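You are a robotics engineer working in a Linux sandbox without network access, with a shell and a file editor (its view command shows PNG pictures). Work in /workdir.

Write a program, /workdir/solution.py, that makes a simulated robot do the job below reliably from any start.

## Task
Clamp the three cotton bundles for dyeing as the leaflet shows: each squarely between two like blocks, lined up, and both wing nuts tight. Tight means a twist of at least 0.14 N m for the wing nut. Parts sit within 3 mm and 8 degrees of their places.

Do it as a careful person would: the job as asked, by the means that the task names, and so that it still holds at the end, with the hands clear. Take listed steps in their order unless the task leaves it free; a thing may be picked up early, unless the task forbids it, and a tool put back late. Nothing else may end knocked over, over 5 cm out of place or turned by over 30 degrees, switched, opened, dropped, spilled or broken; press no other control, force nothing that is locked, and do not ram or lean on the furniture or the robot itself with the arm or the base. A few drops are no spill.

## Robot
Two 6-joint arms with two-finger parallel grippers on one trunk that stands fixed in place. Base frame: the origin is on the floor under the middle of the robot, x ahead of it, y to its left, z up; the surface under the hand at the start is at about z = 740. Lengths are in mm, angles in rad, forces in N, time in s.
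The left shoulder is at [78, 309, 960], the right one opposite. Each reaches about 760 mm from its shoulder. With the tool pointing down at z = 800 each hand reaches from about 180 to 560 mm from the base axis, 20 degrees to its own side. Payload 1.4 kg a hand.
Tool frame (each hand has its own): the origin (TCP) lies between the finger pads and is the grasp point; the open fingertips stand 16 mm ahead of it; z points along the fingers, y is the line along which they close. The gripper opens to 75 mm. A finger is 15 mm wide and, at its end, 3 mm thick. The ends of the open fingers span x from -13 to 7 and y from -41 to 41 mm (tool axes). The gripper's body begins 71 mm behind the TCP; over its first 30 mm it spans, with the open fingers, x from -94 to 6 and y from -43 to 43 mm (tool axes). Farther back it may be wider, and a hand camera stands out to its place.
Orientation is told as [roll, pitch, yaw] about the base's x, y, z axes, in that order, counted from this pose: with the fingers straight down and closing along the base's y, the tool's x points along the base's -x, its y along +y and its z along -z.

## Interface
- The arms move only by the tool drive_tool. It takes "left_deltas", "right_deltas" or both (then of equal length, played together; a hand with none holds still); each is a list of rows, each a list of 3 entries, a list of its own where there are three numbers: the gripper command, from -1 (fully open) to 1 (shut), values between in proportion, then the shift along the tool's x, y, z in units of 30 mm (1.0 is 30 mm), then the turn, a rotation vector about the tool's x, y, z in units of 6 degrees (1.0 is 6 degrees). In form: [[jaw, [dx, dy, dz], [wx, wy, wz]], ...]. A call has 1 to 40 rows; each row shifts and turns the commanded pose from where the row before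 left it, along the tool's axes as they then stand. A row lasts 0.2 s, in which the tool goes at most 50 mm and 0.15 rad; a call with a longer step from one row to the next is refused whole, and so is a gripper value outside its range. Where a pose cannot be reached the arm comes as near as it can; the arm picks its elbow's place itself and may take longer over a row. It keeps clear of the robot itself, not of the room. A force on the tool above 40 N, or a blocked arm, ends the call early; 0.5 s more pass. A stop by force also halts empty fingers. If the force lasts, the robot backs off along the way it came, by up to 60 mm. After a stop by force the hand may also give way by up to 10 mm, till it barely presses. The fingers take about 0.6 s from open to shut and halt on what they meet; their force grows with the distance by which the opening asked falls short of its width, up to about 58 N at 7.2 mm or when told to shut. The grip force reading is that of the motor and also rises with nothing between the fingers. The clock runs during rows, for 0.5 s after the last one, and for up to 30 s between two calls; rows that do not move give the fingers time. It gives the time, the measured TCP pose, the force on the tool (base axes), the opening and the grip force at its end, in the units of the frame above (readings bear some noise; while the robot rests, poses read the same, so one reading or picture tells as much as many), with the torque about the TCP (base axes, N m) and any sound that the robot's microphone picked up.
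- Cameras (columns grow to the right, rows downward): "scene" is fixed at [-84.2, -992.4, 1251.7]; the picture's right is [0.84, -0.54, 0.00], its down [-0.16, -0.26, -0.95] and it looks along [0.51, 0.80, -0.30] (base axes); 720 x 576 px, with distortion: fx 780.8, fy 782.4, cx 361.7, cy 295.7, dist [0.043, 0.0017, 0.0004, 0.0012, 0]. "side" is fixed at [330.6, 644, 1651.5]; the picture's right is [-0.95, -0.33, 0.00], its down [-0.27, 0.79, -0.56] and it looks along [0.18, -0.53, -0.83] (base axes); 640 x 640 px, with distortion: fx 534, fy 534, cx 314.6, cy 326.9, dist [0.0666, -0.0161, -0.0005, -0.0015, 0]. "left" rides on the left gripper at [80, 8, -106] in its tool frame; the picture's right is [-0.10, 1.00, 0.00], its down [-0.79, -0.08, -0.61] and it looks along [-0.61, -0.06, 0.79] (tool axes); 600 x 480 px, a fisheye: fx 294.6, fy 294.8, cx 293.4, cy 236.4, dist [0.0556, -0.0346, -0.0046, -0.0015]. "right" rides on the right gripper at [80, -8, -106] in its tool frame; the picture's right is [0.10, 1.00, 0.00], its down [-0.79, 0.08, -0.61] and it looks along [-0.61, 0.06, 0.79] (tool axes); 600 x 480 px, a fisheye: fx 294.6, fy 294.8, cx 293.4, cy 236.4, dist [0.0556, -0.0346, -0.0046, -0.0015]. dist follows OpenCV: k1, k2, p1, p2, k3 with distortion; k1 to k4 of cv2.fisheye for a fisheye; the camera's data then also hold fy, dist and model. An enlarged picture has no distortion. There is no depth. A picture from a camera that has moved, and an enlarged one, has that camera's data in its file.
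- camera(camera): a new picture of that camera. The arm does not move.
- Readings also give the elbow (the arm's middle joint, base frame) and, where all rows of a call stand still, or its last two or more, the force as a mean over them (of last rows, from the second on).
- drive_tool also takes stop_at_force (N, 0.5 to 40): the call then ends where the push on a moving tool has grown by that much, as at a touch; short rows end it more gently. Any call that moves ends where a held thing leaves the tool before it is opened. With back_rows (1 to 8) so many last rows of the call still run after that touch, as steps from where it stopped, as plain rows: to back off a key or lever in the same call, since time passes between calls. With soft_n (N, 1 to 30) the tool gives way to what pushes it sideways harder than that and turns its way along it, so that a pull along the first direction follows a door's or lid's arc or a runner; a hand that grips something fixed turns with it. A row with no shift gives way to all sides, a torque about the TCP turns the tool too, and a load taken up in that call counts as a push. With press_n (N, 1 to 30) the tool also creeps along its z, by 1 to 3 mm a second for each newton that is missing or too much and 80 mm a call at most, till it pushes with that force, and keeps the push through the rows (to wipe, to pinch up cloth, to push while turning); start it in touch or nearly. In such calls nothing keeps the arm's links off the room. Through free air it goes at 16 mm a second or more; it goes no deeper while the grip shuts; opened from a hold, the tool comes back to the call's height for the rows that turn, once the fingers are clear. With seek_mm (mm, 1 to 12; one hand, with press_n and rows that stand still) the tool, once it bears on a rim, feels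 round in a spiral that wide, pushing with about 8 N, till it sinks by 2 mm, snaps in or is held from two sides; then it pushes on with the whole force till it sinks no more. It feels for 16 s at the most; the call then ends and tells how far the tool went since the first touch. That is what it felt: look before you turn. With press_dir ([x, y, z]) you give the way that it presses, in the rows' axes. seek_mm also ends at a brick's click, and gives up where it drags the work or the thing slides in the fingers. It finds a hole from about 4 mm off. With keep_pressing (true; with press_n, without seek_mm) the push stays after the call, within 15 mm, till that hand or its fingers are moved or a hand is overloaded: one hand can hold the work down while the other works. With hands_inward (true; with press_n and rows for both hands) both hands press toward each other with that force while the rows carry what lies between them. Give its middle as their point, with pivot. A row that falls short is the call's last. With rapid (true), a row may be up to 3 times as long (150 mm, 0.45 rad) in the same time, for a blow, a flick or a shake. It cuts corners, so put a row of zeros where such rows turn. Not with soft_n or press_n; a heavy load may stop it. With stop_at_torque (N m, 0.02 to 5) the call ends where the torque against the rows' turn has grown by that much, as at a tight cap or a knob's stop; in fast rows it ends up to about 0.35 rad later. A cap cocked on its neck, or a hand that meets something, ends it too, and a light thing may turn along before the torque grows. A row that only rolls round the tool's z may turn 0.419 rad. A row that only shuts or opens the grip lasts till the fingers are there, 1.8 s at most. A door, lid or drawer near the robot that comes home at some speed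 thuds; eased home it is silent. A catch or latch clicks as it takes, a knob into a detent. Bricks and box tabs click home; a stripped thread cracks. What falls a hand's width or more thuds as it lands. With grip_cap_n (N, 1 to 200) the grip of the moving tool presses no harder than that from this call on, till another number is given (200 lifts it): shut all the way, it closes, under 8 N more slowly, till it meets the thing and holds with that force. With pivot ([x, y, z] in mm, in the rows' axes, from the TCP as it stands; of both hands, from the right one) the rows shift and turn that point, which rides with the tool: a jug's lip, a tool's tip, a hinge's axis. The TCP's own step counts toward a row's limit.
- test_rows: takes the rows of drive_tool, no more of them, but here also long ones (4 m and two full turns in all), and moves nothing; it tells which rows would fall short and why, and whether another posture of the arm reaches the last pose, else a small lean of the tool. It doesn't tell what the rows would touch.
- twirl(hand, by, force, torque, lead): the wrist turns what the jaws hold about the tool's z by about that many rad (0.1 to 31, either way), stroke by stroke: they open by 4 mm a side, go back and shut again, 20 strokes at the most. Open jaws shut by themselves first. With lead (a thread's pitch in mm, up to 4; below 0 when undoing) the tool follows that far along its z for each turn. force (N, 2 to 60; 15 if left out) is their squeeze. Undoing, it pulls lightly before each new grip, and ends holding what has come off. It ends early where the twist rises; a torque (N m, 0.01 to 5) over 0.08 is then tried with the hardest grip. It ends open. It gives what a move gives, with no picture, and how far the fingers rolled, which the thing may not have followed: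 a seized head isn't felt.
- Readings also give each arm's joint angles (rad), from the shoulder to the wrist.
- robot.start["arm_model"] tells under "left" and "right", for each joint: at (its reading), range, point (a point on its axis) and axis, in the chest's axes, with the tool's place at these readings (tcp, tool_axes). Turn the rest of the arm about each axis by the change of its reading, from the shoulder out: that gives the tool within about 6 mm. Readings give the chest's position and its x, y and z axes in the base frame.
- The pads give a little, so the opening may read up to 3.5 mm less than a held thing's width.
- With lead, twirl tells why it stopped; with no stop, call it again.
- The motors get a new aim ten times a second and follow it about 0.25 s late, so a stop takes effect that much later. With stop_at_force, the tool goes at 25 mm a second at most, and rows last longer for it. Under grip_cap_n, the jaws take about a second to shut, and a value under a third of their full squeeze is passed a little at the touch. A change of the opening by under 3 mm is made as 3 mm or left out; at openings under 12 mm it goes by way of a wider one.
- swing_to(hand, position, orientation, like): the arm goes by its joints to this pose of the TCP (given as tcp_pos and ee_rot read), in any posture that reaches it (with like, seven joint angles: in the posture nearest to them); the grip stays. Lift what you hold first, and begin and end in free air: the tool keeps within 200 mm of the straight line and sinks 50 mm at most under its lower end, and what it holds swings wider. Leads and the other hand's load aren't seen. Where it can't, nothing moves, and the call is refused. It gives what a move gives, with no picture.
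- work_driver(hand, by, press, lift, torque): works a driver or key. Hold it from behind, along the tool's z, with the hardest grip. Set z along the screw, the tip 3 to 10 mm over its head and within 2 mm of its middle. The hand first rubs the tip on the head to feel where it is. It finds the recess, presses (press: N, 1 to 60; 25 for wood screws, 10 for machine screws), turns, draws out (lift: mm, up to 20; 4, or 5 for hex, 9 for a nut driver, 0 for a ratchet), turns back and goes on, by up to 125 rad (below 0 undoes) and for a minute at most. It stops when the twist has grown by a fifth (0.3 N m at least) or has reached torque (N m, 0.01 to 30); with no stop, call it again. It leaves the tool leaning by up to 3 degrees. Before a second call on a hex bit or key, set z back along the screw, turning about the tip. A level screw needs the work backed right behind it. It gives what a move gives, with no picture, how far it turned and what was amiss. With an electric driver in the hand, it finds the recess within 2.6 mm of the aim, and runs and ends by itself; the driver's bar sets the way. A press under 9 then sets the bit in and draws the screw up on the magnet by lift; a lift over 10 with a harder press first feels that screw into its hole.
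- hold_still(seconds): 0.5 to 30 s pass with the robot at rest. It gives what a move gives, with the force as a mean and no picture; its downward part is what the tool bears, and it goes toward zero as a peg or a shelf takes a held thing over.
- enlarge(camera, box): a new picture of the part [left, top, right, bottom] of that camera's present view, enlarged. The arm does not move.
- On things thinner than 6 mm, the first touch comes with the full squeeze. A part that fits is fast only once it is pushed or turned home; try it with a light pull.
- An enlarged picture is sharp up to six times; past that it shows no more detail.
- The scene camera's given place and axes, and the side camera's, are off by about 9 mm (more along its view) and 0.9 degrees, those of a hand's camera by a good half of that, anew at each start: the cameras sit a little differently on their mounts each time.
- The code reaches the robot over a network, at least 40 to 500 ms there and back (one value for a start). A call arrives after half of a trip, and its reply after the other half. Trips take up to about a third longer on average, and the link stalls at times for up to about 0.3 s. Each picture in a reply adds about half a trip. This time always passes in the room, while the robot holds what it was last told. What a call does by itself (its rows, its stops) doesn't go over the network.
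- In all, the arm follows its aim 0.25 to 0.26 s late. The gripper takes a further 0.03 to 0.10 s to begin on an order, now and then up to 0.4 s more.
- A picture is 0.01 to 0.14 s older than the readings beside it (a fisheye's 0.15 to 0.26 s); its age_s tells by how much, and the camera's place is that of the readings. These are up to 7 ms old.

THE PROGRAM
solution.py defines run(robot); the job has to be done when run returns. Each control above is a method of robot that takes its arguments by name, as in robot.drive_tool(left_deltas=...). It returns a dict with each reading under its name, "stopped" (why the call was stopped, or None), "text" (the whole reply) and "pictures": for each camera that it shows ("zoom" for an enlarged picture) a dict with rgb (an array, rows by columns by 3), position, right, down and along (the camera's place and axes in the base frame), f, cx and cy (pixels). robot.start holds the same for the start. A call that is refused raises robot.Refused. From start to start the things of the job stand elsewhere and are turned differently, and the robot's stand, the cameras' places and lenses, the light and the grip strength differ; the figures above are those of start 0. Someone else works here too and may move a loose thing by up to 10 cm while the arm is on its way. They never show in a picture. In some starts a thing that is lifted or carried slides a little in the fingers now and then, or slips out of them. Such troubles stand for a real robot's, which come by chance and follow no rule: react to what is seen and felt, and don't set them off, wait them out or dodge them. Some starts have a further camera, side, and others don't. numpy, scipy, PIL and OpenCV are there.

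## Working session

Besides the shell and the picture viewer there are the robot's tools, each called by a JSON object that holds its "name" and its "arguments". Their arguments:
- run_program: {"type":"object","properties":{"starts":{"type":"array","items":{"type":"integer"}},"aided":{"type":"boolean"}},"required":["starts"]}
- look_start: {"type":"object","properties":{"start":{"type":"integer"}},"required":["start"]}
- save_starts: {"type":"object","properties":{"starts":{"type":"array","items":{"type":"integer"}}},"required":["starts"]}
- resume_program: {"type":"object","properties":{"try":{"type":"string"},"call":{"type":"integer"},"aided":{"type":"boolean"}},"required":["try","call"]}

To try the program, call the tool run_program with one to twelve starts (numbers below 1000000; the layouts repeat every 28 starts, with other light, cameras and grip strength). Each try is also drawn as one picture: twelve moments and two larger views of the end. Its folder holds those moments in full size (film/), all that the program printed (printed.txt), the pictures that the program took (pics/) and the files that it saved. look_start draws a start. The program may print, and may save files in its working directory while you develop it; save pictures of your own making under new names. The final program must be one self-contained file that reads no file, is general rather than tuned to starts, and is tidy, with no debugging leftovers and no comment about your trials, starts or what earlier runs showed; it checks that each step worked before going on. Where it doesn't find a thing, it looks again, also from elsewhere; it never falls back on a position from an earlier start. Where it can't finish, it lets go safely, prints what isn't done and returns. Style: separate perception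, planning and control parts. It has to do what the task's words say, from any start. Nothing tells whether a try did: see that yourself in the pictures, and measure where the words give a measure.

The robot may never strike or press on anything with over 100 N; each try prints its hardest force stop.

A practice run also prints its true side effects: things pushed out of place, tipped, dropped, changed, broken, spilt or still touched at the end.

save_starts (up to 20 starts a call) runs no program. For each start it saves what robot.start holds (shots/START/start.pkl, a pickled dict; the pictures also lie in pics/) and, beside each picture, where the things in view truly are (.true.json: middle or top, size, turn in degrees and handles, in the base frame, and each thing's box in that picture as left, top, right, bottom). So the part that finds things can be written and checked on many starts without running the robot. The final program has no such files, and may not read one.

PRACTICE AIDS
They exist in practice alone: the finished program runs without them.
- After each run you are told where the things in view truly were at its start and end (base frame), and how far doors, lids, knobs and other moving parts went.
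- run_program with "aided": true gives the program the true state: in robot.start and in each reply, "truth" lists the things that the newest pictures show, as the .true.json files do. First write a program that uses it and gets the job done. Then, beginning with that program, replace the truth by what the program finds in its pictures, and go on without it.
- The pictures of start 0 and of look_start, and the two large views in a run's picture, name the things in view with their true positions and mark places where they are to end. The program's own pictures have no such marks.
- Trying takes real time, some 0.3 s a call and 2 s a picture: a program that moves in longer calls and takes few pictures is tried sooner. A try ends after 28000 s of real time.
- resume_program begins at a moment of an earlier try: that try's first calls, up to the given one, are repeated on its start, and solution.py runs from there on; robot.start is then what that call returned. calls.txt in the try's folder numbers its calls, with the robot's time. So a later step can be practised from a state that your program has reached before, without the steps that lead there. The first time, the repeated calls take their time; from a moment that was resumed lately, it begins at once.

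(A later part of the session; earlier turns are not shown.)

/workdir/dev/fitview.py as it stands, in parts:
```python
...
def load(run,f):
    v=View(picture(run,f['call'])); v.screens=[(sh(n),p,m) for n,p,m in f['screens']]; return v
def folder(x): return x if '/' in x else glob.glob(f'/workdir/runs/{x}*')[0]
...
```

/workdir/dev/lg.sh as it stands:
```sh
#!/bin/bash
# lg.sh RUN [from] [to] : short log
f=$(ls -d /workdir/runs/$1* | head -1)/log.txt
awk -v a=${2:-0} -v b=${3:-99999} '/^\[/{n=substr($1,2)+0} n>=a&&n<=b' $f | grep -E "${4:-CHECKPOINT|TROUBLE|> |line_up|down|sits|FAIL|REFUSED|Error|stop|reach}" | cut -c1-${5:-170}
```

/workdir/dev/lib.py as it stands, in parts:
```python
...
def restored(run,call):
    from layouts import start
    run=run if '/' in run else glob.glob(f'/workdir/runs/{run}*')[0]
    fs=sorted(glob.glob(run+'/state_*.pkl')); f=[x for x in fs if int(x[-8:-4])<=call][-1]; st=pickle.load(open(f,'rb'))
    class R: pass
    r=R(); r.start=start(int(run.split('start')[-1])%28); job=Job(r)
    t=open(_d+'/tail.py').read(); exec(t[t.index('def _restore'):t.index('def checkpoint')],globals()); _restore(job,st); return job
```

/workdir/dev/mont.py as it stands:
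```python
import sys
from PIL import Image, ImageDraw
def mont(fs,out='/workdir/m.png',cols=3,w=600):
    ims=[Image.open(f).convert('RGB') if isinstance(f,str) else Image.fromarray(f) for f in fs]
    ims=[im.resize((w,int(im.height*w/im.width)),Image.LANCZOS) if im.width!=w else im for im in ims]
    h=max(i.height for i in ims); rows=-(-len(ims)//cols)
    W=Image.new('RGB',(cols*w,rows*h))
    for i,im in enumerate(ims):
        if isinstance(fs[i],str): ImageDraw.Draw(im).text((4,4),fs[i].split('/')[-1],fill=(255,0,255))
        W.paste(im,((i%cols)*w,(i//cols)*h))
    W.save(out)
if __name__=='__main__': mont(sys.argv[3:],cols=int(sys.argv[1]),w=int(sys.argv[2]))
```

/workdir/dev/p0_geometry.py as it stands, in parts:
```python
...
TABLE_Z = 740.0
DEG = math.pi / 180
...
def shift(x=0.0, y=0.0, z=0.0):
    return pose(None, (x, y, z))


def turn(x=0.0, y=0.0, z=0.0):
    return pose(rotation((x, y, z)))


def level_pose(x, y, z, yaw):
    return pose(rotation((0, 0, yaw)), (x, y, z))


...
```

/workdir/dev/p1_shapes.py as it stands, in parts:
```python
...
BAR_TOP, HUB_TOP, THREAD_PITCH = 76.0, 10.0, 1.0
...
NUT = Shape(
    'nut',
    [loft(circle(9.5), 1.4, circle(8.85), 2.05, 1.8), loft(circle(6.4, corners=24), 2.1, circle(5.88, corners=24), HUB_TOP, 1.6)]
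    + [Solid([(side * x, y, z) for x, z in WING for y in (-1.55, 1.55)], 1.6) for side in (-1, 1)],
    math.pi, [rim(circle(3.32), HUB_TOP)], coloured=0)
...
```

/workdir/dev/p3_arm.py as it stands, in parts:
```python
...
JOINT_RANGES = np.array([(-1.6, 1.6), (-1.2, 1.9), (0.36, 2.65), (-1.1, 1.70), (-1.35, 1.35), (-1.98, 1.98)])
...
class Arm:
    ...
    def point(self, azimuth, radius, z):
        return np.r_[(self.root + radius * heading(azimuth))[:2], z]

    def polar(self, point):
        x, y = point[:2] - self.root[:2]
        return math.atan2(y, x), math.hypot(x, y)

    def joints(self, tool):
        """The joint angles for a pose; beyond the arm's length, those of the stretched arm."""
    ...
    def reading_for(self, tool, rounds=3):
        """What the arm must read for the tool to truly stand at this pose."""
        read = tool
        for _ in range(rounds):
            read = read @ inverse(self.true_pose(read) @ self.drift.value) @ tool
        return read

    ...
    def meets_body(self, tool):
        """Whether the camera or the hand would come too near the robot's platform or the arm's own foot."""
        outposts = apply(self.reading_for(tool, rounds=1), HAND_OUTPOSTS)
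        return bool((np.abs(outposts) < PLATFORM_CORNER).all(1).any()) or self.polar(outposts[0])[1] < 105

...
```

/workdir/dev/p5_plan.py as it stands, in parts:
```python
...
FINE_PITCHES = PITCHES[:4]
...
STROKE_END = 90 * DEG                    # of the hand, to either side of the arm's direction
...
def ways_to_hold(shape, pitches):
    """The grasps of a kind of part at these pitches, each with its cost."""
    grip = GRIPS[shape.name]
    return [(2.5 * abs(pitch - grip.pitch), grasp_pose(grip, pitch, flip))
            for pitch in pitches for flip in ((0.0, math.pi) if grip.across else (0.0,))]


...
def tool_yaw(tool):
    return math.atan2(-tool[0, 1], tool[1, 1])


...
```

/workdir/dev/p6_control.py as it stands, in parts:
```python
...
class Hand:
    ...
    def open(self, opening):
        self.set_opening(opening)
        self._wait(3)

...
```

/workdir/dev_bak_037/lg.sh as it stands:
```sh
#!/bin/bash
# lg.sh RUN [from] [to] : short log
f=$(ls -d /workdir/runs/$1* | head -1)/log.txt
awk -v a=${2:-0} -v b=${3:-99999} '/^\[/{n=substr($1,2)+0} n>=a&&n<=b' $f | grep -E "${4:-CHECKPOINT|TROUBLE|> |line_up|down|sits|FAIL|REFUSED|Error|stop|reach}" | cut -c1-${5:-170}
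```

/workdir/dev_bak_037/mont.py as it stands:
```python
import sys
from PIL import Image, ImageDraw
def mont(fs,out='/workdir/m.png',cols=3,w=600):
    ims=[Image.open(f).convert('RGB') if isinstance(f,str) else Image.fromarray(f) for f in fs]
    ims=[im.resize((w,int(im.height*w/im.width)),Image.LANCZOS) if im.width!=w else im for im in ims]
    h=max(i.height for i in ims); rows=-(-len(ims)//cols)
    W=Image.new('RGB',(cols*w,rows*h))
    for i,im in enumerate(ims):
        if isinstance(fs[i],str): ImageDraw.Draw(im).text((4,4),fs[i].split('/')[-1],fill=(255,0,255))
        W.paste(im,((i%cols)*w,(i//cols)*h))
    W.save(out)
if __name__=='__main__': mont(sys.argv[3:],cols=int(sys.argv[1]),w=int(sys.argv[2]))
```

```bash
cd /workdir/dev; export OMP_NUM_THREADS=1 OPENBLAS_NUM_THREADS=1; cat t_nut.py; cat > t_str.py <<'E'
from lib import *
for run,call in (('043_start40',9999),('043_start42',9999),('043_start43',9999),('043_start45',9999),('043_start47',9999)):
    job=restored(run,call)
    for arm in job.scene.arms:
        print(run,arm.name,arm.errors.value[:12]/DEG)
        for az in (-30*arm.side,):
          for r in (240,260,300,420,440,460,475,490):
            place=level_pose(*arm.point(az*DEG,r,TABLE_Z+BAR_TOP+8),0); row=[]
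            for c,grasp in ways_to_hold(NUT,FINE_PITCHES):
                middle = arm.polar(place[:3, 3])[0] - tool_yaw(place @ grasp); o=[]
                for angle in (-STROKE_END,0,STROKE_END):
                    tool=place@turn(z=middle+angle)@grasp
                    for t in (tool,shift(z=30)@tool):
                        j=arm.joints(arm.reading_for(t,1)); m=np.minimum(j-JOINT_RANGES[:,0],JOINT_RANGES[:,1]-j); o.append((m.min(),m.argmin(),angle/DEG,arm.meets_body(t)))
                row.append('%.2f j%d a%.0f %s'%(*min(o)[:3],'B' if any(x[3] for x in o) else ' '))
            print('  ',r,row)
E
python t_str.py
```

```text
from lib import *
run,call=sys.argv[1],int(sys.argv[2])
job=restored(run,call); P=job.planner
print('base',job.base.position,yaw_of(job.base.pose)/DEG,'builder',P.builder().name)
for i,p in enumerate(job.scene.parts):
    if p.shape is NUT and p.holder is None:
        print(i,p.position,yaw_of(p.pose)/DEG,[a.polar(p.position) for a in job.scene.arms])
        for slot in job.slots[-2:]:
            goal=job.base.pose@slot.place
            print(slot.label,goal[:3,3],[a.polar(goal[:3,3]) for a in job.scene.arms])
            for cost,arm,grasp in P.pickups(p,FINE_PITCHES): print('  ',arm.name,'%.1f'%cost,'%.0f'%(tilt_of(grasp)/DEG),'%.1f'%P.stroke_strain(arm,p,goal,grasp))
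043_start40 left [-0.17 -0.19 -0.39 -6.89  0.15 -0.93  0.39  1.3   1.06 -0.09 -0.25 -0.03]
   240 ['0.37 j5 a-90  ', '0.49 j3 a-90  ', '0.24 j5 a-90  ', '0.31 j3 a0  ']
   260 ['0.38 j5 a-90  ', '0.48 j3 a-90  ', '0.26 j5 a-90  ', '0.28 j3 a0  ']
   300 ['0.38 j5 a-90  ', '0.44 j3 a-90  ', '0.28 j5 a-90  ', '0.20 j3 a0  ']
   420 ['0.16 j3 a-90  ', '0.13 j3 a0  ', '0.12 j3 a-90  ', '-0.39 j3 a0  ']
   440 ['0.09 j3 a-90  ', '0.01 j3 a0  ', '0.05 j3 a-90  ', '-0.38 j3 a0  ']
   460 ['-0.00 j3 a-90  ', '-0.36 j2 a0  ', '-0.06 j3 a-90  ', '-0.37 j3 a0  ']
   475 ['-0.11 j3 a-90  ', '-0.36 j2 a0  ', '-0.18 j3 a-90  ', '-0.36 j3 a0  ']
   490 ['-0.36 j2 a-90  ', '-0.36 j2 a-90  ', '-0.36 j2 a-90  ', '-0.36 j2 a-90  ']
043_start40 right [-0.04  0.23 -0.46  0.19  1.63 -3.39  0.16  0.8   0.9   0.03 -0.6   0.13]
   240 ['0.36 j5 a90  ', '0.50 j5 a90  ', '0.22 j5 a90  ', '0.44 j3 a0  ']
   260 ['0.36 j5 a90  ', '0.49 j5 a90  ', '0.23 j5 a90  ', '0.41 j3 a0  ']
   300 ['0.36 j5 a90  ', '0.47 j5 a90  ', '0.24 j5 a90  ', '0.35 j3 a0  ']
   420 ['0.34 j3 a-90  ', '0.33 j3 a0  ', '0.27 j5 a90  ', '-0.05 j3 a0  ']
   440 ['0.29 j3 a-90  ', '0.25 j3 a0  ', '0.25 j3 a-90  ', '-0.36 j2 a0  ']
   460 ['0.22 j3 a-90  ', '0.15 j3 a0  ', '0.18 j3 a-90  ', '-0.36 j2 a0  ']
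   475 ['0.16 j3 a-90  ', '-0.07 j2 a0  ', '0.11 j3 a-90  ', '-0.36 j2 a0  ']
   490 ['0.07 j3 a-90  ', '-0.36 j2 a0  ', '0.03 j3 a-90  ', '-0.36 j2 a0  ']
043_start42 left [-0.15  0.15 -0.32 -1.24  0.63 -2.42  0.42  0.65  0.85 -0.01 -0.33 -0.09]
   240 ['0.38 j5 a90  ', '0.52 j5 a90  ', '0.23 j5 a90  ', '0.42 j3 a0  ']
   260 ['0.38 j5 a90  ', '0.51 j5 a90  ', '0.24 j5 a90  ', '0.40 j3 a0  ']
   300 ['0.37 j5 a90  ', '0.49 j5 a90  ', '0.26 j5 a90  ', '0.33 j3 a0  ']
   420 ['0.33 j3 a-90  ', '0.31 j3 a0  ', '0.29 j3 a-90  ', '-0.07 j3 a0  ']
   440 ['0.27 j3 a-90  ', '0.24 j3 a0  ', '0.23 j3 a-90  ', '-0.36 j2 a0  ']
   460 ['0.20 j3 a-90  ', '0.13 j3 a0  ', '0.16 j3 a-90  ', '-0.36 j2 a0  ']
   475 ['0.14 j3 a-90  ', '-0.06 j2 a0  ', '0.10 j3 a-90  ', '-0.36 j2 a0  ']
   490 ['0.06 j3 a-90  ', '-0.36 j2 a0  ', '0.01 j3 a-90  ', '-0.36 j2 a0  ']
043_start42 right [ 0.4  -0.78  0.02 -1.79 -1.17 -2.79  0.69  0.76  0.53 -0.04 -0.12 -0.03]
   240 ['0.34 j5 a90  ', '0.48 j5 a90  ', '0.20 j5 a90  ', '0.39 j3 a0  ']
   260 ['0.34 j5 a90  ', '0.48 j5 a90  ', '0.21 j5 a90  ', '0.37 j3 a0  ']
   300 ['0.35 j5 a90  ', '0.46 j5 a90  ', '0.23 j5 a90  ', '0.30 j3 a0  ']
   420 ['0.29 j3 a90  ', '0.28 j3 a0  ', '0.26 j3 a90  ', '-0.12 j3 a0  ']
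   440 ['0.24 j3 a90  ', '0.20 j3 a0  ', '0.20 j3 a90  ', '-0.36 j2 a0  ']
   460 ['0.17 j3 a90  ', '0.09 j3 a0  ', '0.13 j3 a90  ', '-0.36 j2 a0  ']
   475 ['0.10 j3 a90  ', '-0.22 j2 a0  ', '0.06 j3 a90  ', '-0.36 j2 a0  ']
   490 ['0.01 j3 a90  ', '-0.36 j2 a0  ', '-0.04 j3 a90  ', '-0.36 j2 a0  ']
043_start43 left [-0.51 -0.26  0.44 -2.39  1.55  1.29  0.5   0.63  0.54  0.03 -0.5   0.07]
   240 ['0.38 j5 a-90  ', '0.52 j5 a-90  ', '0.25 j5 a-90  ', '0.40 j3 a0  ']
   260 ['0.38 j5 a-90  ', '0.51 j5 a-90  ', '0.26 j5 a-90  ', '0.38 j3 a0  ']
   300 ['0.38 j5 a-90  ', '0.50 j5 a-90  ', '0.27 j5 a-90  ', '0.31 j3 a0  ']
   420 ['0.30 j3 a90  ', '0.27 j3 a0  ', '0.26 j3 a90  ', '-0.14 j3 a0  ']
   440 ['0.24 j3 a90  ', '0.19 j3 a0  ', '0.20 j3 a90  ', '-0.36 j2 a0  ']
   460 ['0.16 j3 a90  ', '0.07 j3 a0  ', '0.13 j3 a90  ', '-0.36 j2 a0  ']
   475 ['0.09 j3 a90  ', '-0.36 j2 a0  ', '0.05 j3 a90  ', '-0.36 j2 a0  ']
   490 ['-0.00 j3 a90  ', '-0.36 j2 a0  ', '-0.05 j3 a90  ', '-0.36 j2 a0  ']
043_start43 right [ 0.57 -0.46 -0.08 -1.94 -1.87 -3.56  0.44  0.43  0.27  0.01 -0.34 -0.07]
   240 ['0.29 j5 a90  ', '0.44 j5 a90  ', '0.15 j5 a90  ', '0.39 j3 a0  ']
   260 ['0.30 j5 a90  ', '0.43 j5 a90  ', '0.17 j5 a90  ', '0.36 j3 a0  ']
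   300 ['0.30 j5 a90  ', '0.42 j5 a90  ', '0.19 j5 a90  ', '0.29 j3 a0  ']
   420 ['0.28 j3 a90  ', '0.26 j3 a0  ', '0.23 j3 a90  ', '-0.16 j3 a0  ']
   440 ['0.22 j3 a90  ', '0.18 j3 a0  ', '0.17 j3 a90  ', '-0.36 j2 a0  ']
   460 ['0.14 j3 a90  ', '0.05 j3 a0  ', '0.09 j3 a90  ', '-0.36 j2 a0  ']
   475 ['0.07 j3 a90  ', '-0.36 j2 a0  ', '0.02 j3 a90  ', '-0.36 j2 a0  ']
   490 ['-0.04 j3 a90  ', '-0.36 j2 a0  ', '-0.10 j3 a90  ', '-0.36 j2 a0  ']
043_start45 left [ 0.22 -0.28 -0.07 -0.53  0.52 -3.14  0.49  0.45  1.16 -0.04 -0.29 -0.02]
   240 ['0.37 j5 a90  ', '0.51 j5 a90  ', '0.23 j5 a90  ', '0.43 j3 a0  ']
   260 ['0.37 j5 a90  ', '0.50 j5 a90  ', '0.24 j5 a90  ', '0.40 j3 a0  ']
   300 ['0.37 j5 a90  ', '0.48 j5 a90  ', '0.25 j5 a90  ', '0.34 j3 a0  ']
   420 ['0.34 j3 a-90  ', '0.32 j3 a0  ', '0.28 j5 a90  ', '-0.06 j3 a0  ']
   440 ['0.28 j3 a-90  ', '0.25 j3 a0  ', '0.24 j3 a-90  ', '-0.36 j2 a0  ']
   460 ['0.21 j3 a-90  ', '0.15 j3 a0  ', '0.17 j3 a-90  ', '-0.36 j2 a0  ']
   475 ['0.15 j3 a-90  ', '-0.06 j2 a0  ', '0.11 j3 a-90  ', '-0.36 j2 a0  ']
   490 ['0.07 j3 a-90  ', '-0.36 j2 a0  ', '0.02 j3 a-90  ', '-0.36 j2 a0  ']
043_start45 right [ 0.3   0.16  0.14  2.14 -0.77 -1.18 -0.03  0.81  0.85  0.03 -0.64  0.13]
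   240 ['0.40 j5 a-90  ', '0.51 j2 a-90  ', '0.25 j5 a-90  ', '0.48 j3 a0  ']
   260 ['0.40 j5 a90  ', '0.54 j5 a90  ', '0.27 j5 a90  ', '0.46 j3 a0  ']
   300 ['0.40 j5 a90  ', '0.52 j5 a90  ', '0.28 j5 a90  ', '0.40 j3 a0  ']
   420 ['0.40 j5 a90  ', '0.40 j3 a0  ', '0.31 j5 a90  ', '0.06 j3 a0  ']
   440 ['0.36 j3 a-90  ', '0.34 j3 a0  ', '0.32 j3 a-90  ', '-0.08 j3 a0  ']
   460 ['0.30 j3 a-90  ', '0.25 j3 a0  ', '0.26 j3 a-90  ', '-0.36 j2 a0  ']
   475 ['0.24 j3 a-90  ', '0.15 j2 a0  ', '0.20 j3 a-90  ', '-0.36 j2 a0  ']
   490 ['0.18 j3 a-90  ', '-0.15 j2 a0  ', '0.13 j3 a-90  ', '-0.36 j2 a0  ']
043_start47 left [-0.03 -0.11 -0.24 -1.71 -0.02 -2.53  0.48  0.44  0.72  0.06 -0.73  0.13]
   240 ['0.38 j5 a90  ', '0.52 j5 a90  ', '0.25 j5 a90  ', '0.40 j3 a0  ']
   260 ['0.38 j5 a90  ', '0.51 j5 a90  ', '0.25 j5 a90  ', '0.38 j3 a0  ']
   300 ['0.38 j5 a90  ', '0.49 j5 a90  ', '0.27 j5 a90  ', '0.31 j3 a0  ']
   420 ['0.30 j3 a-90  ', '0.28 j3 a0  ', '0.26 j3 a-90  ', '-0.12 j3 a0  ']
   440 ['0.24 j3 a-90  ', '0.20 j3 a0  ', '0.20 j3 a-90  ', '-0.36 j2 a0  ']
   460 ['0.17 j3 a-90  ', '0.09 j3 a0  ', '0.13 j3 a-90  ', '-0.36 j2 a0  ']
   475 ['0.10 j3 a-90  ', '-0.28 j2 a0  ', '0.06 j3 a-90  ', '-0.36 j2 a0  ']
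   490 ['0.01 j3 a-90  ', '-0.36 j2 a0  ', '-0.05 j3 a-90  ', '-0.36 j2 a0  ']
043_start47 right [ 0.26 -0.71 -0.66  3.08 -0.31  6.52  0.72  0.93  0.6   0.09 -0.12 -0.02]
   240 ['0.28 j5 a-90  ', '0.43 j5 a-90  ', '0.13 j5 a-90  ', '0.48 j3 a0  ']
   260 ['0.28 j5 a-90  ', '0.42 j5 a-90  ', '0.15 j5 a-90  ', '0.46 j3 a0  ']
   300 ['0.28 j5 a-90  ', '0.40 j5 a-90  ', '0.17 j5 a-90  ', '0.41 j3 a0  ']
   420 ['0.29 j5 a-90  ', '0.37 j5 a-90  ', '0.20 j5 a-90  ', '0.06 j3 a0  ']
   440 ['0.29 j5 a-90  ', '0.34 j3 a0  ', '0.21 j5 a-90  ', '-0.10 j3 a0  ']
   460 ['0.29 j5 a-90  ', '0.25 j3 a0  ', '0.21 j5 a-90  ', '-0.36 j2 a0  ']
   475 ['0.24 j3 a-90  ', '0.12 j2 a0  ', '0.20 j3 a-90  ', '-0.36 j2 a0  ']
   490 ['0.18 j3 a-90  ', '-0.24 j2 a0  ', '0.14 j3 a-90  ', '-0.36 j2 a0  ']
```

```bash
cd /workdir/dev; export OMP_NUM_THREADS=1 OPENBLAS_NUM_THREADS=1; ls ../runs | tail -30; for r in 043_start42 043_start43 043_start45 043_start47 039_start32 039_start34 039_start38 039_start51; do echo $r; ./lg.sh $r 0 9999 'VERDICT' 200; ./lg.sh $r 0 9999 '  nut ' 200 | sed -n '1p;$p'; done
```

```text
032_start7
033_start16
034_start2
034_start4
035_start25
035_start3
035_start4
036_start4
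037_start0
037_start1
037_start22
037_start4
038_start0
038_start1
038_start4
039_start30
039_start32
039_start34
039_start36
039_start38
039_start51
040_start38
041_start38
042_start38
043_start40
043_start42
043_start43
043_start45
043_start46
043_start47
043_start42
[311 536s] VERDICT ro(-0 -0|0) sq(0 -1|0) tr(-0 -0|0) bu(1 -0|-1) bu(1 -2|0) bu(0 -1|0) ro(1 -1|0) sq(0 -1|0) tr(1 -1|0)
[371 644s] VERDICT ro(-0 -0|0) sq(1 -1|0) tr(-0 -0|0) bu(1 -0|-1) bu(1 -2|0) bu(0 -1|0) ro(1 -1|0) sq(1 -1|0) tr(1 -1|0) ba(0 0|0)
[400 695s] VERDICT ro(-0 1|0) sq(1 -1|0) tr(1 -0|0) bu(1 -0|-1) bu(1 -2|-1) bu(0 -1|0) ro(1 -1|0) sq(1 -1|0) tr(1 -1|0) ba(0 0|0) nu(0 1|832)
[415 723s] VERDICT ro(-1 0|0) sq(0 -1|0) tr(-0 -0|0) bu(1 -0|-1) bu(1 -2|-1) bu(-1 -1|0) ro(0 -1|0) sq(0 -1|0) tr(-0 -1|0) ba(-1 -0|0) nu(0 1|832) nu(-0 -1|832)
[576 1059s] VERDICT ro(0 -0|0) sq(1 -1|-1) tr(0 -1|0) bu(1 -1|-1) bu(1 -1|-1) bu(-0 0|0) ro(1 -2|0) sq(1 -1|0) tr(1 -1|0) ba(0 0|0) nu(1 -0|826) nu(0 -1|832)
[700 1353s] VERDICT ro(0 -1|0) sq(1 0|0) tr(0 0|-0) bu(1 -1|-1) bu(1 -1|-1) bu(1 1|0) ro(1 -1|0) sq(1 -1|0) tr(1 -0|0) ba(0 0|0) nu(-0 1|826) nu(0 -1|826)
[418 734s]   nut (-130.0 -0.0 81.6 yaw 98.6 tilt 0.2) base (439.2 124.5 740.1 yaw -104.3 tilt 0.6)
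[695 1341s]   nut (130.2 -0.1 75.8 yaw -36.4 tilt 0.2) base (437.1 127.1 740.5 yaw -108.9 tilt 0.7)
043_start43
[313 536s] VERDICT ro(1 1|0) sq(-1 1|-0) tr(1 0|-1) bu(-0 1|-1) bu(-1 1|-1) bu(2 -0|-1) ro(-0 2|0) sq(0 1|0) tr(0 1|-1)
[361 610s] VERDICT ro(1 1|0) sq(-1 1|-0) tr(1 0|-1) bu(-0 1|-1) bu(0 1|-1) bu(2 -0|-1) ro(-0 2|0) sq(0 1|0) tr(0 1|-1) ba(1 -0|0)
[401 690s] VERDICT ro(1 2|0) sq(-1 1|-0) tr(0 1|-1) bu(-0 2|-1) bu(-0 2|-1) bu(2 -0|-1) ro(-0 2|0) sq(-1 1|0) tr(0 1|-1) ba(1 -0|0) nu(0 2|832)
[416 717s] VERDICT ro(0 -0|0) sq(-1 0|-0) tr(1 0|-0) bu(0 -0|0) bu(-0 0|0) bu(2 -0|-0) ro(0 -0|0) sq(-0 0|0) tr(0 1|-0) ba(1 -0|0) nu(0 -0|832) nu(1 0|832)
[559 1028s] VERDICT ro(-0 -1|0) sq(-1 1|0) tr(0 1|-0) bu(-0 -1|0) bu(0 2|0) bu(1 1|1) ro(-0 0|0) sq(0 1|1) tr(-0 2|1) ba(1 -0|0) nu(-0 -0|826) nu(0 0|832)
[671 1298s] VERDICT ro(1 0|0) sq(0 1|0) tr(1 1|-0) bu(-0 1|0) bu(0 2|0) bu(1 1|0) ro(1 0|0) sq(0 2|0) tr(-0 3|-0) ba(1 1|0) nu(1 -0|826) nu(1 1|826)
[418 724s]   nut (-130.0 0.0 81.5 yaw -141.3 tilt 0.1) base (391.2 155.4 740.9 yaw 105.3 tilt 0.6)
[666 1289s]   nut (129.7 -0.5 77.5 yaw -9.3 tilt 0.3) base (379.4 167.4 740.7 yaw 101.1 tilt 0.7)
043_start45
[405 809s] VERDICT ro(-1 1|0) sq(-1 0|0) tr(-1 -0|-1) bu(1 -0|0) bu(-1 2|0) bu(0 1|0) ro(0 1|0) sq(-2 1|-1) tr(-1 1|-1)
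[465 922s] VERDICT ro(-1 1|0) sq(-1 0|0) tr(-1 -0|-1) bu(1 -0|0) bu(-2 1|0) bu(0 1|0) ro(0 1|0) sq(-2 1|-1) tr(-1 1|-1) ba(1 -0|0)
[490 972s] VERDICT ro(-1 1|0) sq(-1 0|0) tr(-1 -0|-1) bu(1 -0|0) bu(-1 2|0) bu(0 1|0) ro(0 1|0) sq(-2 1|-1) tr(-0 2|-1) ba(1 -0|0) nu(0 1|832)
[511 1009s] VERDICT ro(-0 0|0) sq(-1 0|-1) tr(-0 -0|-0) bu(1 -0|0) bu(-1 0|0) bu(0 1|0) ro(1 1|0) sq(-1 0|-1) tr(0 1|-0) ba(1 -0|0) nu(-0 0|832) nu(0 -0|832)
[642 1338s] VERDICT ro(-0 -0|0) sq(-1 1|0) tr(-1 1|-0) bu(1 0|0) bu(-2 2|1) bu(1 2|0) ro(1 1|0) sq(-2 2|0) tr(-0 3|-0) ba(1 -0|0) nu(-0 -1|826) nu(-1 1|832)
[787 1685s] VERDICT ro(0 1|-0) sq(-1 1|0) tr(-0 0|-0) bu(2 2|0) bu(-1 3|0) bu(1 2|0) ro(1 3|0) sq(-2 2|-1) tr(0 2|-0) ba(0 1|0) nu(-0 1|826) nu(-1 -0|826)
[513 1017s]   nut (-130.0 0.0 82.1 yaw 45.9 tilt 0.1) base (420.8 257.7 740.9 yaw 115.0 tilt 0.6)
[782 1675s]   nut (130.0 -0.6 76.5 yaw -30.6 tilt 0.3) base (407.4 260.8 741.3 yaw 110.5 tilt 0.4)
043_start47
[301 501s] VERDICT ro(-0 0|0) sq(-1 -1|0) tr(-0 -1|0) bu(-1 -1|0) bu(-0 -1|0) bu(1 -1|0) ro(-1 -1|0) sq(-1 -1|-1) tr(0 0|-1)
[348 581s] VERDICT ro(-1 1|0) sq(-1 -1|0) tr(-0 -1|0) bu(-1 -1|0) bu(-1 -1|0) bu(0 -0|0) ro(-2 0|0) sq(-1 0|-1) tr(-0 1|-1) ba(0 0|0)
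[398 680s] VERDICT ro(-0 0|0) sq(0 0|0) tr(0 -0|0) bu(-1 -1|0) bu(0 0|0) bu(1 1|0) ro(-1 -1|0) sq(0 0|0) tr(1 1|0) ba(1 -0|0) nu(0 -0|832)
[425 717s] VERDICT ro(-1 -1|-0) sq(-1 -1|0) tr(-0 -1|0) bu(-1 -2|1) bu(-1 -1|0) bu(0 -0|0) ro(-1 -2|0) sq(-1 -1|0) tr(-0 1|0) ba(1 -1|1) nu(-0 -2|832) nu(-0 0|832)
[551 1003s] VERDICT ro(0 0|0) sq(0 0|0) tr(0 -0|-0) bu(-1 -0|0) bu(0 0|0) bu(1 -0|0) ro(-1 -0|0) sq(0 0|-1) tr(1 1|-1) ba(1 -0|0) nu(0 -0|826) nu(0 -1|832)
[706 1332s] VERDICT ro(-1 -0|0) sq(-1 -1|0) tr(-0 -1|0) bu(-0 -1|0) bu(-1 -1|0) bu(1 0|0) ro(-1 -0|-0) sq(-1 -1|0) tr(-0 1|0) ba(0 0|0) nu(-0 0|826) nu(0 -0|826)
[427 721s]   nut (-130.1 -0.0 82.8 yaw -4.9 tilt 0.0) base (437.5 135.1 740.7 yaw 53.4 tilt 0.5)
[701 1321s]   nut (130.0 -0.4 76.4 yaw -137.8 tilt 0.4) base (428.2 143.4 741.5 yaw 51.0 tilt 0.9)
039_start32
[432 760s]   nut (-130.0 0.0 81.3 yaw 85.1 tilt 0.5) base (420.4 163.4 741.5 yaw -86.0 tilt 1.1)
[733 1392s]   nut (130.0 0.2 75.7 yaw -121.1 tilt 0.5) base (412.0 168.9 741.9 yaw -89.9 tilt 1.0)
039_start34
[376 676s]   nut (-130.0 0.0 81.8 yaw -104.2 tilt 0.1) base (483.6 232.0 739.7 yaw 78.7 tilt 0.7)
[570 1205s]   nut (128.4 -0.2 77.2 yaw 67.0 tilt 0.6) base (470.7 243.5 739.0 yaw 73.8 tilt 1.1)
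039_start38
[476 923s]   nut (-130.1 -0.1 81.8 yaw 41.0 tilt 0.2) base (413.8 273.7 741.3 yaw 123.9 tilt 0.6)
[744 1574s]   nut (130.3 -0.1 76.4 yaw 11.0 tilt 0.3) base (402.2 278.0 741.8 yaw 122.4 tilt 0.6)
039_start51
[376 705s]   nut (-129.9 -0.1 81.5 yaw 147.9 tilt 0.2) base (426.9 278.0 740.3 yaw -139.6 tilt 0.5)
[656 1332s]   nut (130.1 0.0 76.0 yaw -147.5 tilt 0.3) base (407.1 292.2 740.4 yaw -145.3 tilt 0.5)
```

```bash
cd /workdir/dev; export OMP_NUM_THREADS=1 OPENBLAS_NUM_THREADS=1; python - <<'E'
from fitview import *
TT=pickle.load(open(folder('042_start38')+'/truths.pkl','rb'))
print(len(TT)); print([t for t in TT[20][1] if 'base' in t['name'].split() or 'nut' in t['name'].split()])
for c,T in TT[:75]:
    b=[t for t in T if 'base' in t['name'].split()][0]; n=[t for t in T if 'nut' in t['name'].split()]
    print(c,b['centre'],b['yaw'],b.get('tilt'),b['foot_top_z'],[(t['centre'],t.get('tilt')) for t in n])
E
./lg.sh 043_start45 511 560 'drive|nut |twist' 170
```

```text
55
[{'name': 'dye clamp base', 'centre': [420.0, 267.0, 784.0], 'size': [300.0, 72.0, 88.0], 'yaw': 123.0, 'tilt': 0, 'foot_top_z': [740.0, 828.0]}, {'name': 'wing nut', 'centre': [349.0, 376.0, 832.0], 'size': [36.0, 19.0, 20.0], 'yaw': -163.0, 'tilt': 0, 'foot_top_z': [822.0, 842.0]}, {'name': 'wing nut', 'centre': [490.0, 157.0, 830.0], 'size': [36.0, 19.0, 20.0], 'yaw': 163.0, 'tilt': 0, 'foot_top_z': [820.0, 840.0]}]
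416 [422.0, 268.0, 784.0] 123.0 0 [740.0, 827.0] [([384.0, 70.0, 750.0], 0), ([419.0, -80.0, 792.0], 1)]
420 [422.0, 268.0, 784.0] 123.0 0 [740.0, 827.0] [([384.0, 70.0, 750.0], 0), ([495.0, 158.0, 867.0], 0)]
436 [422.0, 268.0, 784.0] 123.0 0 [740.0, 827.0] [([384.0, 70.0, 750.0], 0), ([492.0, 161.0, 850.0], 1)]
439 [422.0, 268.0, 784.0] 123.0 0 [740.0, 827.0] [([384.0, 70.0, 750.0], 0), ([493.0, 160.0, 832.0], 0)]
441 [422.0, 268.0, 784.0] 123.0 0 [740.0, 828.0] [([384.0, 70.0, 750.0], 0), ([493.0, 160.0, 832.0], 0)]
443 [422.0, 268.0, 784.0] 123.0 0 [740.0, 828.0] [([384.0, 70.0, 750.0], 0), ([493.0, 159.0, 832.0], 1)]
455 [422.0, 268.0, 784.0] 123.0 0 [740.0, 827.0] [([386.0, 69.0, 793.0], 3), ([493.0, 159.0, 832.0], 0)]
460 [422.0, 268.0, 784.0] 123.0 0 [740.0, 827.0] [([351.0, 377.0, 870.0], 1), ([493.0, 159.0, 832.0], 0)]
470 [422.0, 268.0, 784.0] 123.0 0 [740.0, 827.0] [([351.0, 376.0, 850.0], 1), ([493.0, 159.0, 832.0], 0)]
473 [422.0, 268.0, 784.0] 123.0 0 [740.0, 827.0] [([350.0, 376.0, 832.0], 0), ([493.0, 159.0, 832.0], 0)]
475 [422.0, 268.0, 784.0] 123.0 0 [740.0, 827.0] [([350.0, 376.0, 832.0], 0), ([493.0, 159.0, 832.0], 0)]
477 [421.0, 267.0, 784.0] 123.0 0 [740.0, 828.0] [([350.0, 376.0, 832.0], 0), ([493.0, 159.0, 832.0], 0)]
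482 [422.0, 267.0, 784.0] 123.0 0 [740.0, 827.0] [([350.0, 376.0, 832.0], 0), ([493.0, 159.0, 832.0], 0)]
490 [422.0, 267.0, 784.0] 123.0 0 [740.0, 827.0] [([350.0, 376.0, 832.0], 0), ([494.0, 159.0, 832.0], 0)]
492 [421.0, 267.0, 784.0] 123.0 1 [740.0, 829.0] [([349.0, 375.0, 833.0], 1), ([492.0, 158.0, 832.0], 1)]
498 [421.0, 267.0, 784.0] 123.0 0 [740.0, 828.0] [([350.0, 376.0, 832.0], 0), ([492.0, 158.0, 831.0], 0)]
500 [421.0, 267.0, 784.0] 123.0 0 [740.0, 828.0] [([350.0, 376.0, 832.0], 0), ([491.0, 158.0, 831.0], 0)]
506 [420.0, 267.0, 784.0] 123.0 0 [740.0, 827.0] [([350.0, 376.0, 832.0], 0), ([491.0, 157.0, 831.0], 0)]
508 [420.0, 266.0, 784.0] 123.0 1 [740.0, 829.0] [([348.0, 375.0, 832.0], 1), ([489.0, 157.0, 831.0], 1)]
515 [420.0, 267.0, 784.0] 123.0 0 [740.0, 827.0] [([349.0, 376.0, 832.0], 0), ([490.0, 157.0, 830.0], 0)]
517 [420.0, 267.0, 784.0] 123.0 0 [740.0, 828.0] [([349.0, 376.0, 832.0], 0), ([490.0, 157.0, 830.0], 0)]
523 [420.0, 267.0, 784.0] 123.0 0 [740.0, 827.0] [([349.0, 376.0, 832.0], 0), ([491.0, 157.0, 830.0], 0)]
525 [420.0, 266.0, 784.0] 123.0 1 [740.0, 828.0] [([349.0, 375.0, 832.0], 1), ([490.0, 157.0, 830.0], 1)]
531 [419.0, 267.0, 784.0] 123.0 0 [740.0, 827.0] [([349.0, 376.0, 832.0], 0), ([490.0, 158.0, 829.0], 0)]
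533 [419.0, 267.0, 784.0] 123.0 0 [740.0, 828.0] [([349.0, 376.0, 832.0], 0), ([489.0, 157.0, 829.0], 0)]
539 [419.0, 267.0, 784.0] 123.0 0 [740.0, 827.0] [([349.0, 376.0, 832.0], 0), ([489.0, 158.0, 829.0], 0)]
541 [418.0, 266.0, 784.0] 123.0 1 [740.0, 829.0] [([347.0, 375.0, 833.0], 1), ([487.0, 157.0, 829.0], 1)]
547 [418.0, 267.0, 784.0] 123.0 0 [740.0, 827.0] [([348.0, 376.0, 832.0], 0), ([488.0, 157.0, 828.0], 0)]
549 [418.0, 266.0, 784.0] 123.0 1 [740.0, 829.0] [([347.0, 376.0, 833.0], 1), ([487.0, 156.0, 828.0], 1)]
556 [418.0, 267.0, 784.0] 123.0 0 [740.0, 827.0] [([348.0, 376.0, 832.0], 0), ([488.0, 157.0, 828.0], 0)]
577 [418.0, 267.0, 784.0] 123.0 0 [740.0, 827.0] [([348.0, 376.0, 832.0], 0), ([488.0, 157.0, 827.0], 0)]
598 [417.0, 267.0, 784.0] 122.0 0 [740.0, 827.0] [([348.0, 377.0, 832.0], 0), ([487.0, 157.0, 827.0], 0)]
620 [415.0, 267.0, 784.0] 121.0 0 [740.0, 827.0] [([348.0, 378.0, 832.0], 0), ([482.0, 156.0, 826.0], 0)]
631 [420.0, 271.0, 784.0] 118.0 0 [740.0, 827.0] [([358.0, 385.0, 832.0], 0), ([482.0, 156.0, 826.0], 0)]
639 [420.0, 271.0, 784.0] 119.0 0 [740.0, 827.0] [([358.0, 385.0, 832.0], 0), ([482.0, 156.0, 826.0], 0)]
641 [420.0, 271.0, 784.0] 119.0 0 [740.0, 828.0] [([357.0, 385.0, 832.0], 0), ([481.0, 157.0, 826.0], 0)]
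647 [419.0, 271.0, 784.0] 119.0 0 [740.0, 828.0] [([357.0, 385.0, 831.0], 0), ([482.0, 157.0, 826.0], 0)]
649 [418.0, 271.0, 784.0] 119.0 0 [740.0, 828.0] [([355.0, 384.0, 831.0], 1), ([481.0, 157.0, 827.0], 0)]
655 [418.0, 271.0, 784.0] 119.0 0 [740.0, 827.0] [([355.0, 384.0, 831.0], 0), ([481.0, 157.0, 826.0], 0)]
657 [418.0, 271.0, 784.0] 119.0 0 [740.0, 828.0] [([355.0, 384.0, 830.0], 0), ([481.0, 157.0, 826.0], 0)]
664 [418.0, 271.0, 784.0] 119.0 0 [740.0, 828.0] [([354.0, 384.0, 830.0], 0), ([481.0, 157.0, 826.0], 0)]
666 [417.0, 271.0, 784.0] 119.0 0 [740.0, 828.0] [([354.0, 384.0, 830.0], 0), ([480.0, 157.0, 826.0], 0)]
672 [417.0, 271.0, 784.0] 119.0 0 [740.0, 827.0] [([354.0, 384.0, 830.0], 0), ([481.0, 157.0, 826.0], 0)]
674 [417.0, 271.0, 784.0] 119.0 0 [740.0, 828.0] [([353.0, 384.0, 830.0], 1), ([480.0, 157.0, 827.0], 0)]
680 [417.0, 271.0, 784.0] 119.0 0 [740.0, 828.0] [([353.0, 384.0, 829.0], 0), ([480.0, 157.0, 826.0], 0)]
682 [416.0, 271.0, 784.0] 119.0 0 [740.0, 828.0] [([353.0, 384.0, 829.0], 0), ([480.0, 157.0, 826.0], 0)]
688 [417.0, 271.0, 784.0] 119.0 0 [740.0, 827.0] [([353.0, 384.0, 829.0], 0), ([480.0, 157.0, 826.0], 0)]
690 [416.0, 270.0, 784.0] 119.0 1 [740.0, 828.0] [([352.0, 383.0, 829.0], 1), ([479.0, 157.0, 827.0], 1)]
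696 [416.0, 270.0, 784.0] 119.0 0 [740.0, 827.0] [([352.0, 384.0, 828.0], 0), ([480.0, 157.0, 826.0], 0)]
698 [416.0, 270.0, 784.0] 119.0 0 [740.0, 828.0] [([351.0, 383.0, 828.0], 1), ([479.0, 157.0, 827.0], 0)]
704 [416.0, 271.0, 784.0] 119.0 0 [740.0, 827.0] [([352.0, 384.0, 828.0], 0), ([480.0, 157.0, 826.0], 0)]
725 [415.0, 271.0, 784.0] 120.0 0 [740.0, 827.0] [([351.0, 384.0, 827.0], 0), ([480.0, 158.0, 826.0], 0)]
746 [415.0, 271.0, 784.0] 120.0 0 [740.0, 827.0] [([351.0, 384.0, 827.0], 0), ([479.0, 158.0, 826.0], 0)]
767 [414.0, 271.0, 784.0] 120.0 0 [740.0, 828.0] [([350.0, 384.0, 826.0], 0), ([479.0, 158.0, 826.0], 0)]
789 [406.0, 269.0, 784.0] 116.0 0 [740.0, 827.0] [([348.0, 385.0, 826.0], 0), ([464.0, 152.0, 826.0], 0)]
[511 1009s] CHECKPOINT tighten wing nut by the round blocks
[512 1017s] drive_tool left 30  [481.4, 137.9, 873.8] F [2.57, -0.88, 0.19] T [0.0, 0.0, 0.0] w 48.4 0.0 
[513 1017s]   measure #808 nut 11 OK sup 0.76 shown 1.00 d 170 (0.0 -0.0 -0.0|0.3 -0.1 0.9) onbase est (-130.0 0.0 82.1 yaw 45.9 tilt 0.1) true (-130.2 0.0 82.0 yaw 46.0 
[513 1017s]   nut (-130.0 0.0 82.1 yaw 45.9 tilt 0.1) base (420.8 257.7 740.9 yaw 115.0 tilt 0.6)
[514 1020s] drive_tool left 3  [481.3, 137.9, 873.7] F [0.86, -0.16, -0.02] T [-0.02, 0.0, -0.03] w 48.4 0.0 
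[515 1022s] drive_tool left 5  [481.9, 135.2, 846.7] F [-0.11, 0.06, 0.48] T [0.03, 0.01, -0.03] w 48.4 0.0 
[516 1022s]   measure #811 nut 11 OK sup 0.80 shown 1.00 d 151 (0.0 -0.2 0.1|-0.1 0.1 0.2) onbase est (-130.0 0.0 82.1 yaw 46.0 tilt 0.1) true (-130.2 0.0 82.0 yaw 46.0 t
[516 1022s]   nut (-130.0 0.0 82.1 yaw 46.0 tilt 0.1) base (421.2 257.5 741.0 yaw 115.1 tilt 0.6)
[517 1025s] drive_tool left 3  [481.7, 136.2, 841.7] F [1.74, -0.77, 0.16] T [-0.01, -0.01, -0.04] w 48.4 0.1 
[518 1027s] drive_tool left 6 {'grip_cap_n': 200} [481.9, 135.4, 841.9] F [-0.96, 0.44, 0.03] T [-0.06, -0.16, -0.05] w 34.7 49.9 
[519 1034s] drive_tool left 30 {'stop_at_torque': 0.15} [478.7, 144.9, 841.7] F [-1.83, 0.38, 1.04] T [0.07, 0.23, 0.03] w 34.7 50.1 
[520 1036s] drive_tool left 3  [478.9, 145.0, 840.4] F [-0.09, -0.01, 0.3] T [0.01, 0.03, 0.04] w 47.6 0.0 
[521 1042s] drive_tool left 29  [482.2, 135.0, 842.7] F [-2.11, 0.97, -0.19] T [-0.04, -0.03, -0.02] w 47.6 0.1 
[522 1042s]   measure #814 nut 11 OK sup 0.81 shown 1.00 d 149 (-0.1 0.2 -0.2|-0.1 0.0 -1.0) onbase est (-130.0 0.0 81.5 yaw -134.2 tilt 0.1) true (-130.2 0.0 82.0 yaw -1
[522 1042s]   nut (-130.0 0.0 81.5 yaw -134.2 tilt 0.1) base (420.6 257.4 741.0 yaw 115.3 tilt 0.6)
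[523 1045s] drive_tool left 3  [480.7, 136.6, 841.7] F [2.44, -1.16, -0.16] T [-0.03, 0.05, -0.04] w 47.6 0.0 
[524 1047s] drive_tool left 6 {'grip_cap_n': 200} [481.1, 136.3, 842.1] F [-1.9, 0.69, -0.08] T [0.0, -0.01, 0.03] w 34.7 50.3 
[525 1054s] drive_tool left 30 {'stop_at_torque': 0.15} [478.8, 143.8, 841.9] F [-2.09, 0.69, -0.07] T [0.0, 0.15, 0.02] w 34.7 50.1 
[526 1056s] drive_tool left 3  [479.0, 143.4, 842.1] F [-1.07, 0.28, -0.39] T [0.0, 0.03, 0.02] w 47.6 0.0 
[527 1062s] drive_tool left 29  [482.7, 136.9, 842.1] F [-2.36, 1.21, -0.34] T [0.03, -0.01, -0.01] w 47.6 0.2 
[528 1062s]   measure #817 nut 11 OK sup 0.80 shown 1.00 d 149 (0.1 -0.3 -0.4|-0.0 0.1 0.3) onbase est (-130.0 0.0 81.0 yaw 46.2 tilt 0.1) true (-129.8 0.9 81.0 yaw 47.0 
[528 1062s]   nut (-130.0 0.0 81.0 yaw 46.2 tilt 0.1) base (420.5 258.0 741.0 yaw 115.4 tilt 0.6)
[529 1066s] drive_tool left 3  [482.3, 137.3, 841.7] F [-3.15, 1.02, 0.15] T [-0.01, -0.01, -0.01] w 47.6 0.1 
[530 1068s] drive_tool left 6 {'grip_cap_n': 200} [481.4, 136.8, 841.4] F [1.05, -0.45, 1.22] T [0.01, 0.01, 0.06] w 34.3 49.1 
[531 1075s] drive_tool left 30 {'stop_at_torque': 0.15} [478.1, 143.6, 841.1] F [-1.76, -0.45, 0.05] T [0.13, 0.15, 0.04] w 34.3 49.7 
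[532 1076s] drive_tool left 4  [478.4, 143.8, 840.8] F [1.54, -1.36, 1.28] T [0.18, 0.33, 0.05] w 34.3 50.1 
[533 1078s] drive_tool left 3  [479.1, 144.0, 841.3] F [-1.94, 0.5, 0.11] T [-0.03, -0.01, 0.02] w 48.4 0.1 
[534 1085s] drive_tool left 29  [482.5, 137.9, 840.7] F [-1.83, 0.98, -0.29] T [0.04, 0.0, 0.02] w 48.4 0.2 
[535 1085s]   measure #820 nut 11 OK sup 0.80 shown 1.00 d 147 (0.5 0.7 -0.1|-0.2 0.3 -0.1) onbase est (-130.0 -0.1 80.7 yaw -136.3 tilt 0.2) true (-129.8 0.9 81.0 yaw -1
[535 1085s]   nut (-130.0 -0.1 80.7 yaw -136.3 tilt 0.2) base (420.2 258.6 741.0 yaw 115.2 tilt 0.6)
[536 1088s] drive_tool left 3  [481.0, 137.3, 840.2] F [2.21, -1.05, -0.24] T [0.06, -0.03, 0.0] w 48.4 0.1 
[537 1090s] drive_tool left 6 {'grip_cap_n': 200} [481.1, 137.2, 840.2] F [-0.86, 0.3, -0.1] T [-0.02, 0.03, 0.0] w 34.3 49.9 
[538 1097s] drive_tool left 30 {'stop_at_torque': 0.15} [476.6, 142.8, 840.0] F [-1.73, -0.26, -0.14] T [0.09, 0.14, 0.0] w 34.3 50.3 
[539 1098s] drive_tool left 3  [477.5, 143.5, 840.1] F [-0.65, 0.21, -0.58] T [0.02, 0.0, 0.0] w 48.4 0.0 
[540 1105s] drive_tool left 29  [482.1, 138.2, 841.1] F [-1.71, 0.67, -0.14] T [0.01, 0.0, -0.02] w 48.4 0.0 
[541 1105s]   measure #823 nut 11 OK sup 0.78 shown 1.00 d 147 (-0.3 -0.7 -0.5|0.2 -0.1 -0.3) onbase est (-130.0 -0.1 80.2 yaw 43.7 tilt 0.2) true (-130.7 -0.9 80.0 yaw 4
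[541 1105s]   nut (-130.0 -0.1 80.2 yaw 43.7 tilt 0.2) base (419.2 259.0 741.0 yaw 114.9 tilt 0.6)
[542 1108s] drive_tool left 3  [479.0, 136.6, 839.9] F [2.69, -1.08, -0.43] T [-0.01, -0.02, -0.01] w 48.4 0.0 
[543 1110s] drive_tool left 6 {'grip_cap_n': 200} [479.2, 137.4, 840.1] F [1.68, -0.79, 0.09] T [0.11, 0.2, 0.02] w 34.3 50.3 
[544 1117s] drive_tool left 30 {'stop_at_torque': 0.15} [476.0, 141.8, 839.5] F [-2.66, 0.77, -0.04] T [-0.02, 0.07, 0.0] w 34.3 50.2 
[545 1119s] drive_tool left 3  [476.4, 142.1, 839.6] F [-1.34, 0.31, -0.84] T [-0.01, 0.01, 0.01] w 48.4 0.1 
[546 1125s] drive_tool left 29  [481.2, 137.7, 843.3] F [-3.13, 1.26, 0.12] T [0.01, -0.01, -0.02] w 48.4 0.0 
[547 1125s]   measure #826 nut 11 OK sup 0.76 shown 1.00 d 149 (0.1 0.4 -0.4|-0.3 -0.0 0.6) onbase est (-130.0 -0.1 79.6 yaw -135.5 tilt 0.3) true (-130.3 -0.0 80.0 yaw -
[547 1125s]   nut (-130.0 -0.1 79.6 yaw -135.5 tilt 0.3) base (418.9 258.8 741.0 yaw 114.7 tilt 0.6)
[548 1128s] drive_tool left 3  [479.0, 136.8, 839.7] F [-0.48, 0.45, 0.16] T [-0.02, 0.06, 0.0] w 48.4 0.0 
[549 1130s] drive_tool left 6 {'grip_cap_n': 200} [478.4, 137.0, 839.2] F [0.54, 0.1, 0.44] T [0.08, 0.21, 0.02] w 34.3 49.6 
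[550 1137s] drive_tool left 30 {'stop_at_torque': 0.15} [475.3, 142.1, 838.5] F [-2.3, -0.08, 0.04] T [-0.01, 0.14, 0.05] w 34.3 49.8 
[551 1139s] drive_tool left 3  [476.0, 143.3, 838.2] F [0.16, -0.46, -0.12] T [-0.03, 0.04, -0.02] w 47.6 0.1 
[552 1146s] drive_tool left 29  [479.8, 136.7, 840.6] F [-1.95, 0.91, -0.46] T [0.01, -0.01, 0.01] w 47.6 0.0 
[553 1146s]   measure #829 nut 11 OK sup 0.78 shown 1.00 d 148 (0.1 -0.4 -0.4|0.1 0.0 -0.3) onbase est (-130.0 -0.1 79.1 yaw 44.6 tilt 0.3) true (-130.3 -0.0 79.0 yaw 45.
[553 1146s]   nut (-130.0 -0.1 79.1 yaw 44.6 tilt 0.3) base (418.1 258.4 741.1 yaw 114.6 tilt 0.6)
[554 1149s] drive_tool left 3  [477.3, 136.6, 839.8] F [1.41, -0.61, -0.11] T [-0.02, 0.01, 0.0] w 47.6 0.1 
[555 1151s] drive_tool left 6 {'grip_cap_n': 200} [477.7, 137.1, 839.9] F [0.15, 0.03, -0.15] T [-0.01, 0.0, -0.01] w 34.3 50.0 
[556 1158s] drive_tool left 30 {'stop_at_torque': 0.15} [473.7, 142.0, 839.1] F [1.16, -0.81, 1.98] T [0.12, 0.31, 0.08] w 34.3 50.3 
[557 1159s] drive_tool left 3  [474.5, 142.6, 839.0] F [-2.06, 0.18, 0.38] T [0.0, 0.01, 0.0] w 48.4 0.0 
[558 1166s] drive_tool left 29  [478.8, 135.1, 840.3] F [0.33, 0.03, -0.18] T [-0.04, -0.02, -0.02] w 48.4 0.0 
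[559 1166s]   measure #832 nut 11 OK sup 0.79 shown 1.00 d 150 (0.5 0.6 -0.5|-0.1 0.2 0.5) onbase est (-130.0 -0.2 78.6 yaw -134.6 tilt 0.3) true (-130.3 -0.0 79.0 yaw -1
[559 1166s]   nut (-130.0 -0.2 78.6 yaw -134.6 tilt 0.3) base (417.5 259.1 741.1 yaw 114.6 tilt 0.5)
[560 1169s] drive_tool left 3  [477.2, 137.3, 839.9] F [0.47, -0.6, -0.15] T [0.01, 0.02, -0.03] w 48.4 0.1 
```

```bash
cd /workdir/dev; export OMP_NUM_THREADS=1 OPENBLAS_NUM_THREADS=1; ./lg.sh 043_start46 45 400 'base|TROUBLE|CHECK|> ' 170 | head -50
```

```text
[46 115s]   measure #126 round 0 OK sup 0.79 shown 0.75 d 151 (-0.3 -0.4 -0.5|0.2 -0.0 -0.2) onbase est (-157.1 -65.1 49.4 yaw -121.4 tilt 0.5) true (-159.8 -49.0 47.0 ya
[66 167s]   adopt #160 base 10 FAIL sup 0.42 shown 0.66 d 344 (7.1 9.7 -4.8|1.9 0.5 -6.1) 
[88 228s] CHECKPOINT fill lower round block
[88 228s] TROUBLE in fill the base is not found
[88 228s] > recover
[125 333s] CHECKPOINT fill lower round block
[125 333s] TROUBLE in fill the base is not found
[125 333s] > recover
[162 439s] CHECKPOINT fill lower round block
[162 439s] TROUBLE in fill the base is not found
[162 439s] > recover
[199 545s] CHECKPOINT fill lower round block
[199 545s] TROUBLE in fill the base is not found
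[199 545s] > recover
[236 652s] CHECKPOINT fill lower round block
[236 652s] TROUBLE in fill the base is not found
[236 652s] > recover
[272 755s] CHECKPOINT fill lower round block
[272 755s] TROUBLE in fill the base is not found
[272 755s] > recover
[309 861s] CHECKPOINT fill lower round block
[309 861s] TROUBLE in fill the base is not found
[309 861s] > recover
[345 965s] CHECKPOINT fill lower round block
[345 965s] TROUBLE in fill the base is not found
[345 965s] > recover
[382 1071s] CHECKPOINT fill lower round block
[382 1071s] TROUBLE in fill the base is not found
[384 1078s] 10 base MISSING
[384 1078s] CHECKPOINT end
```

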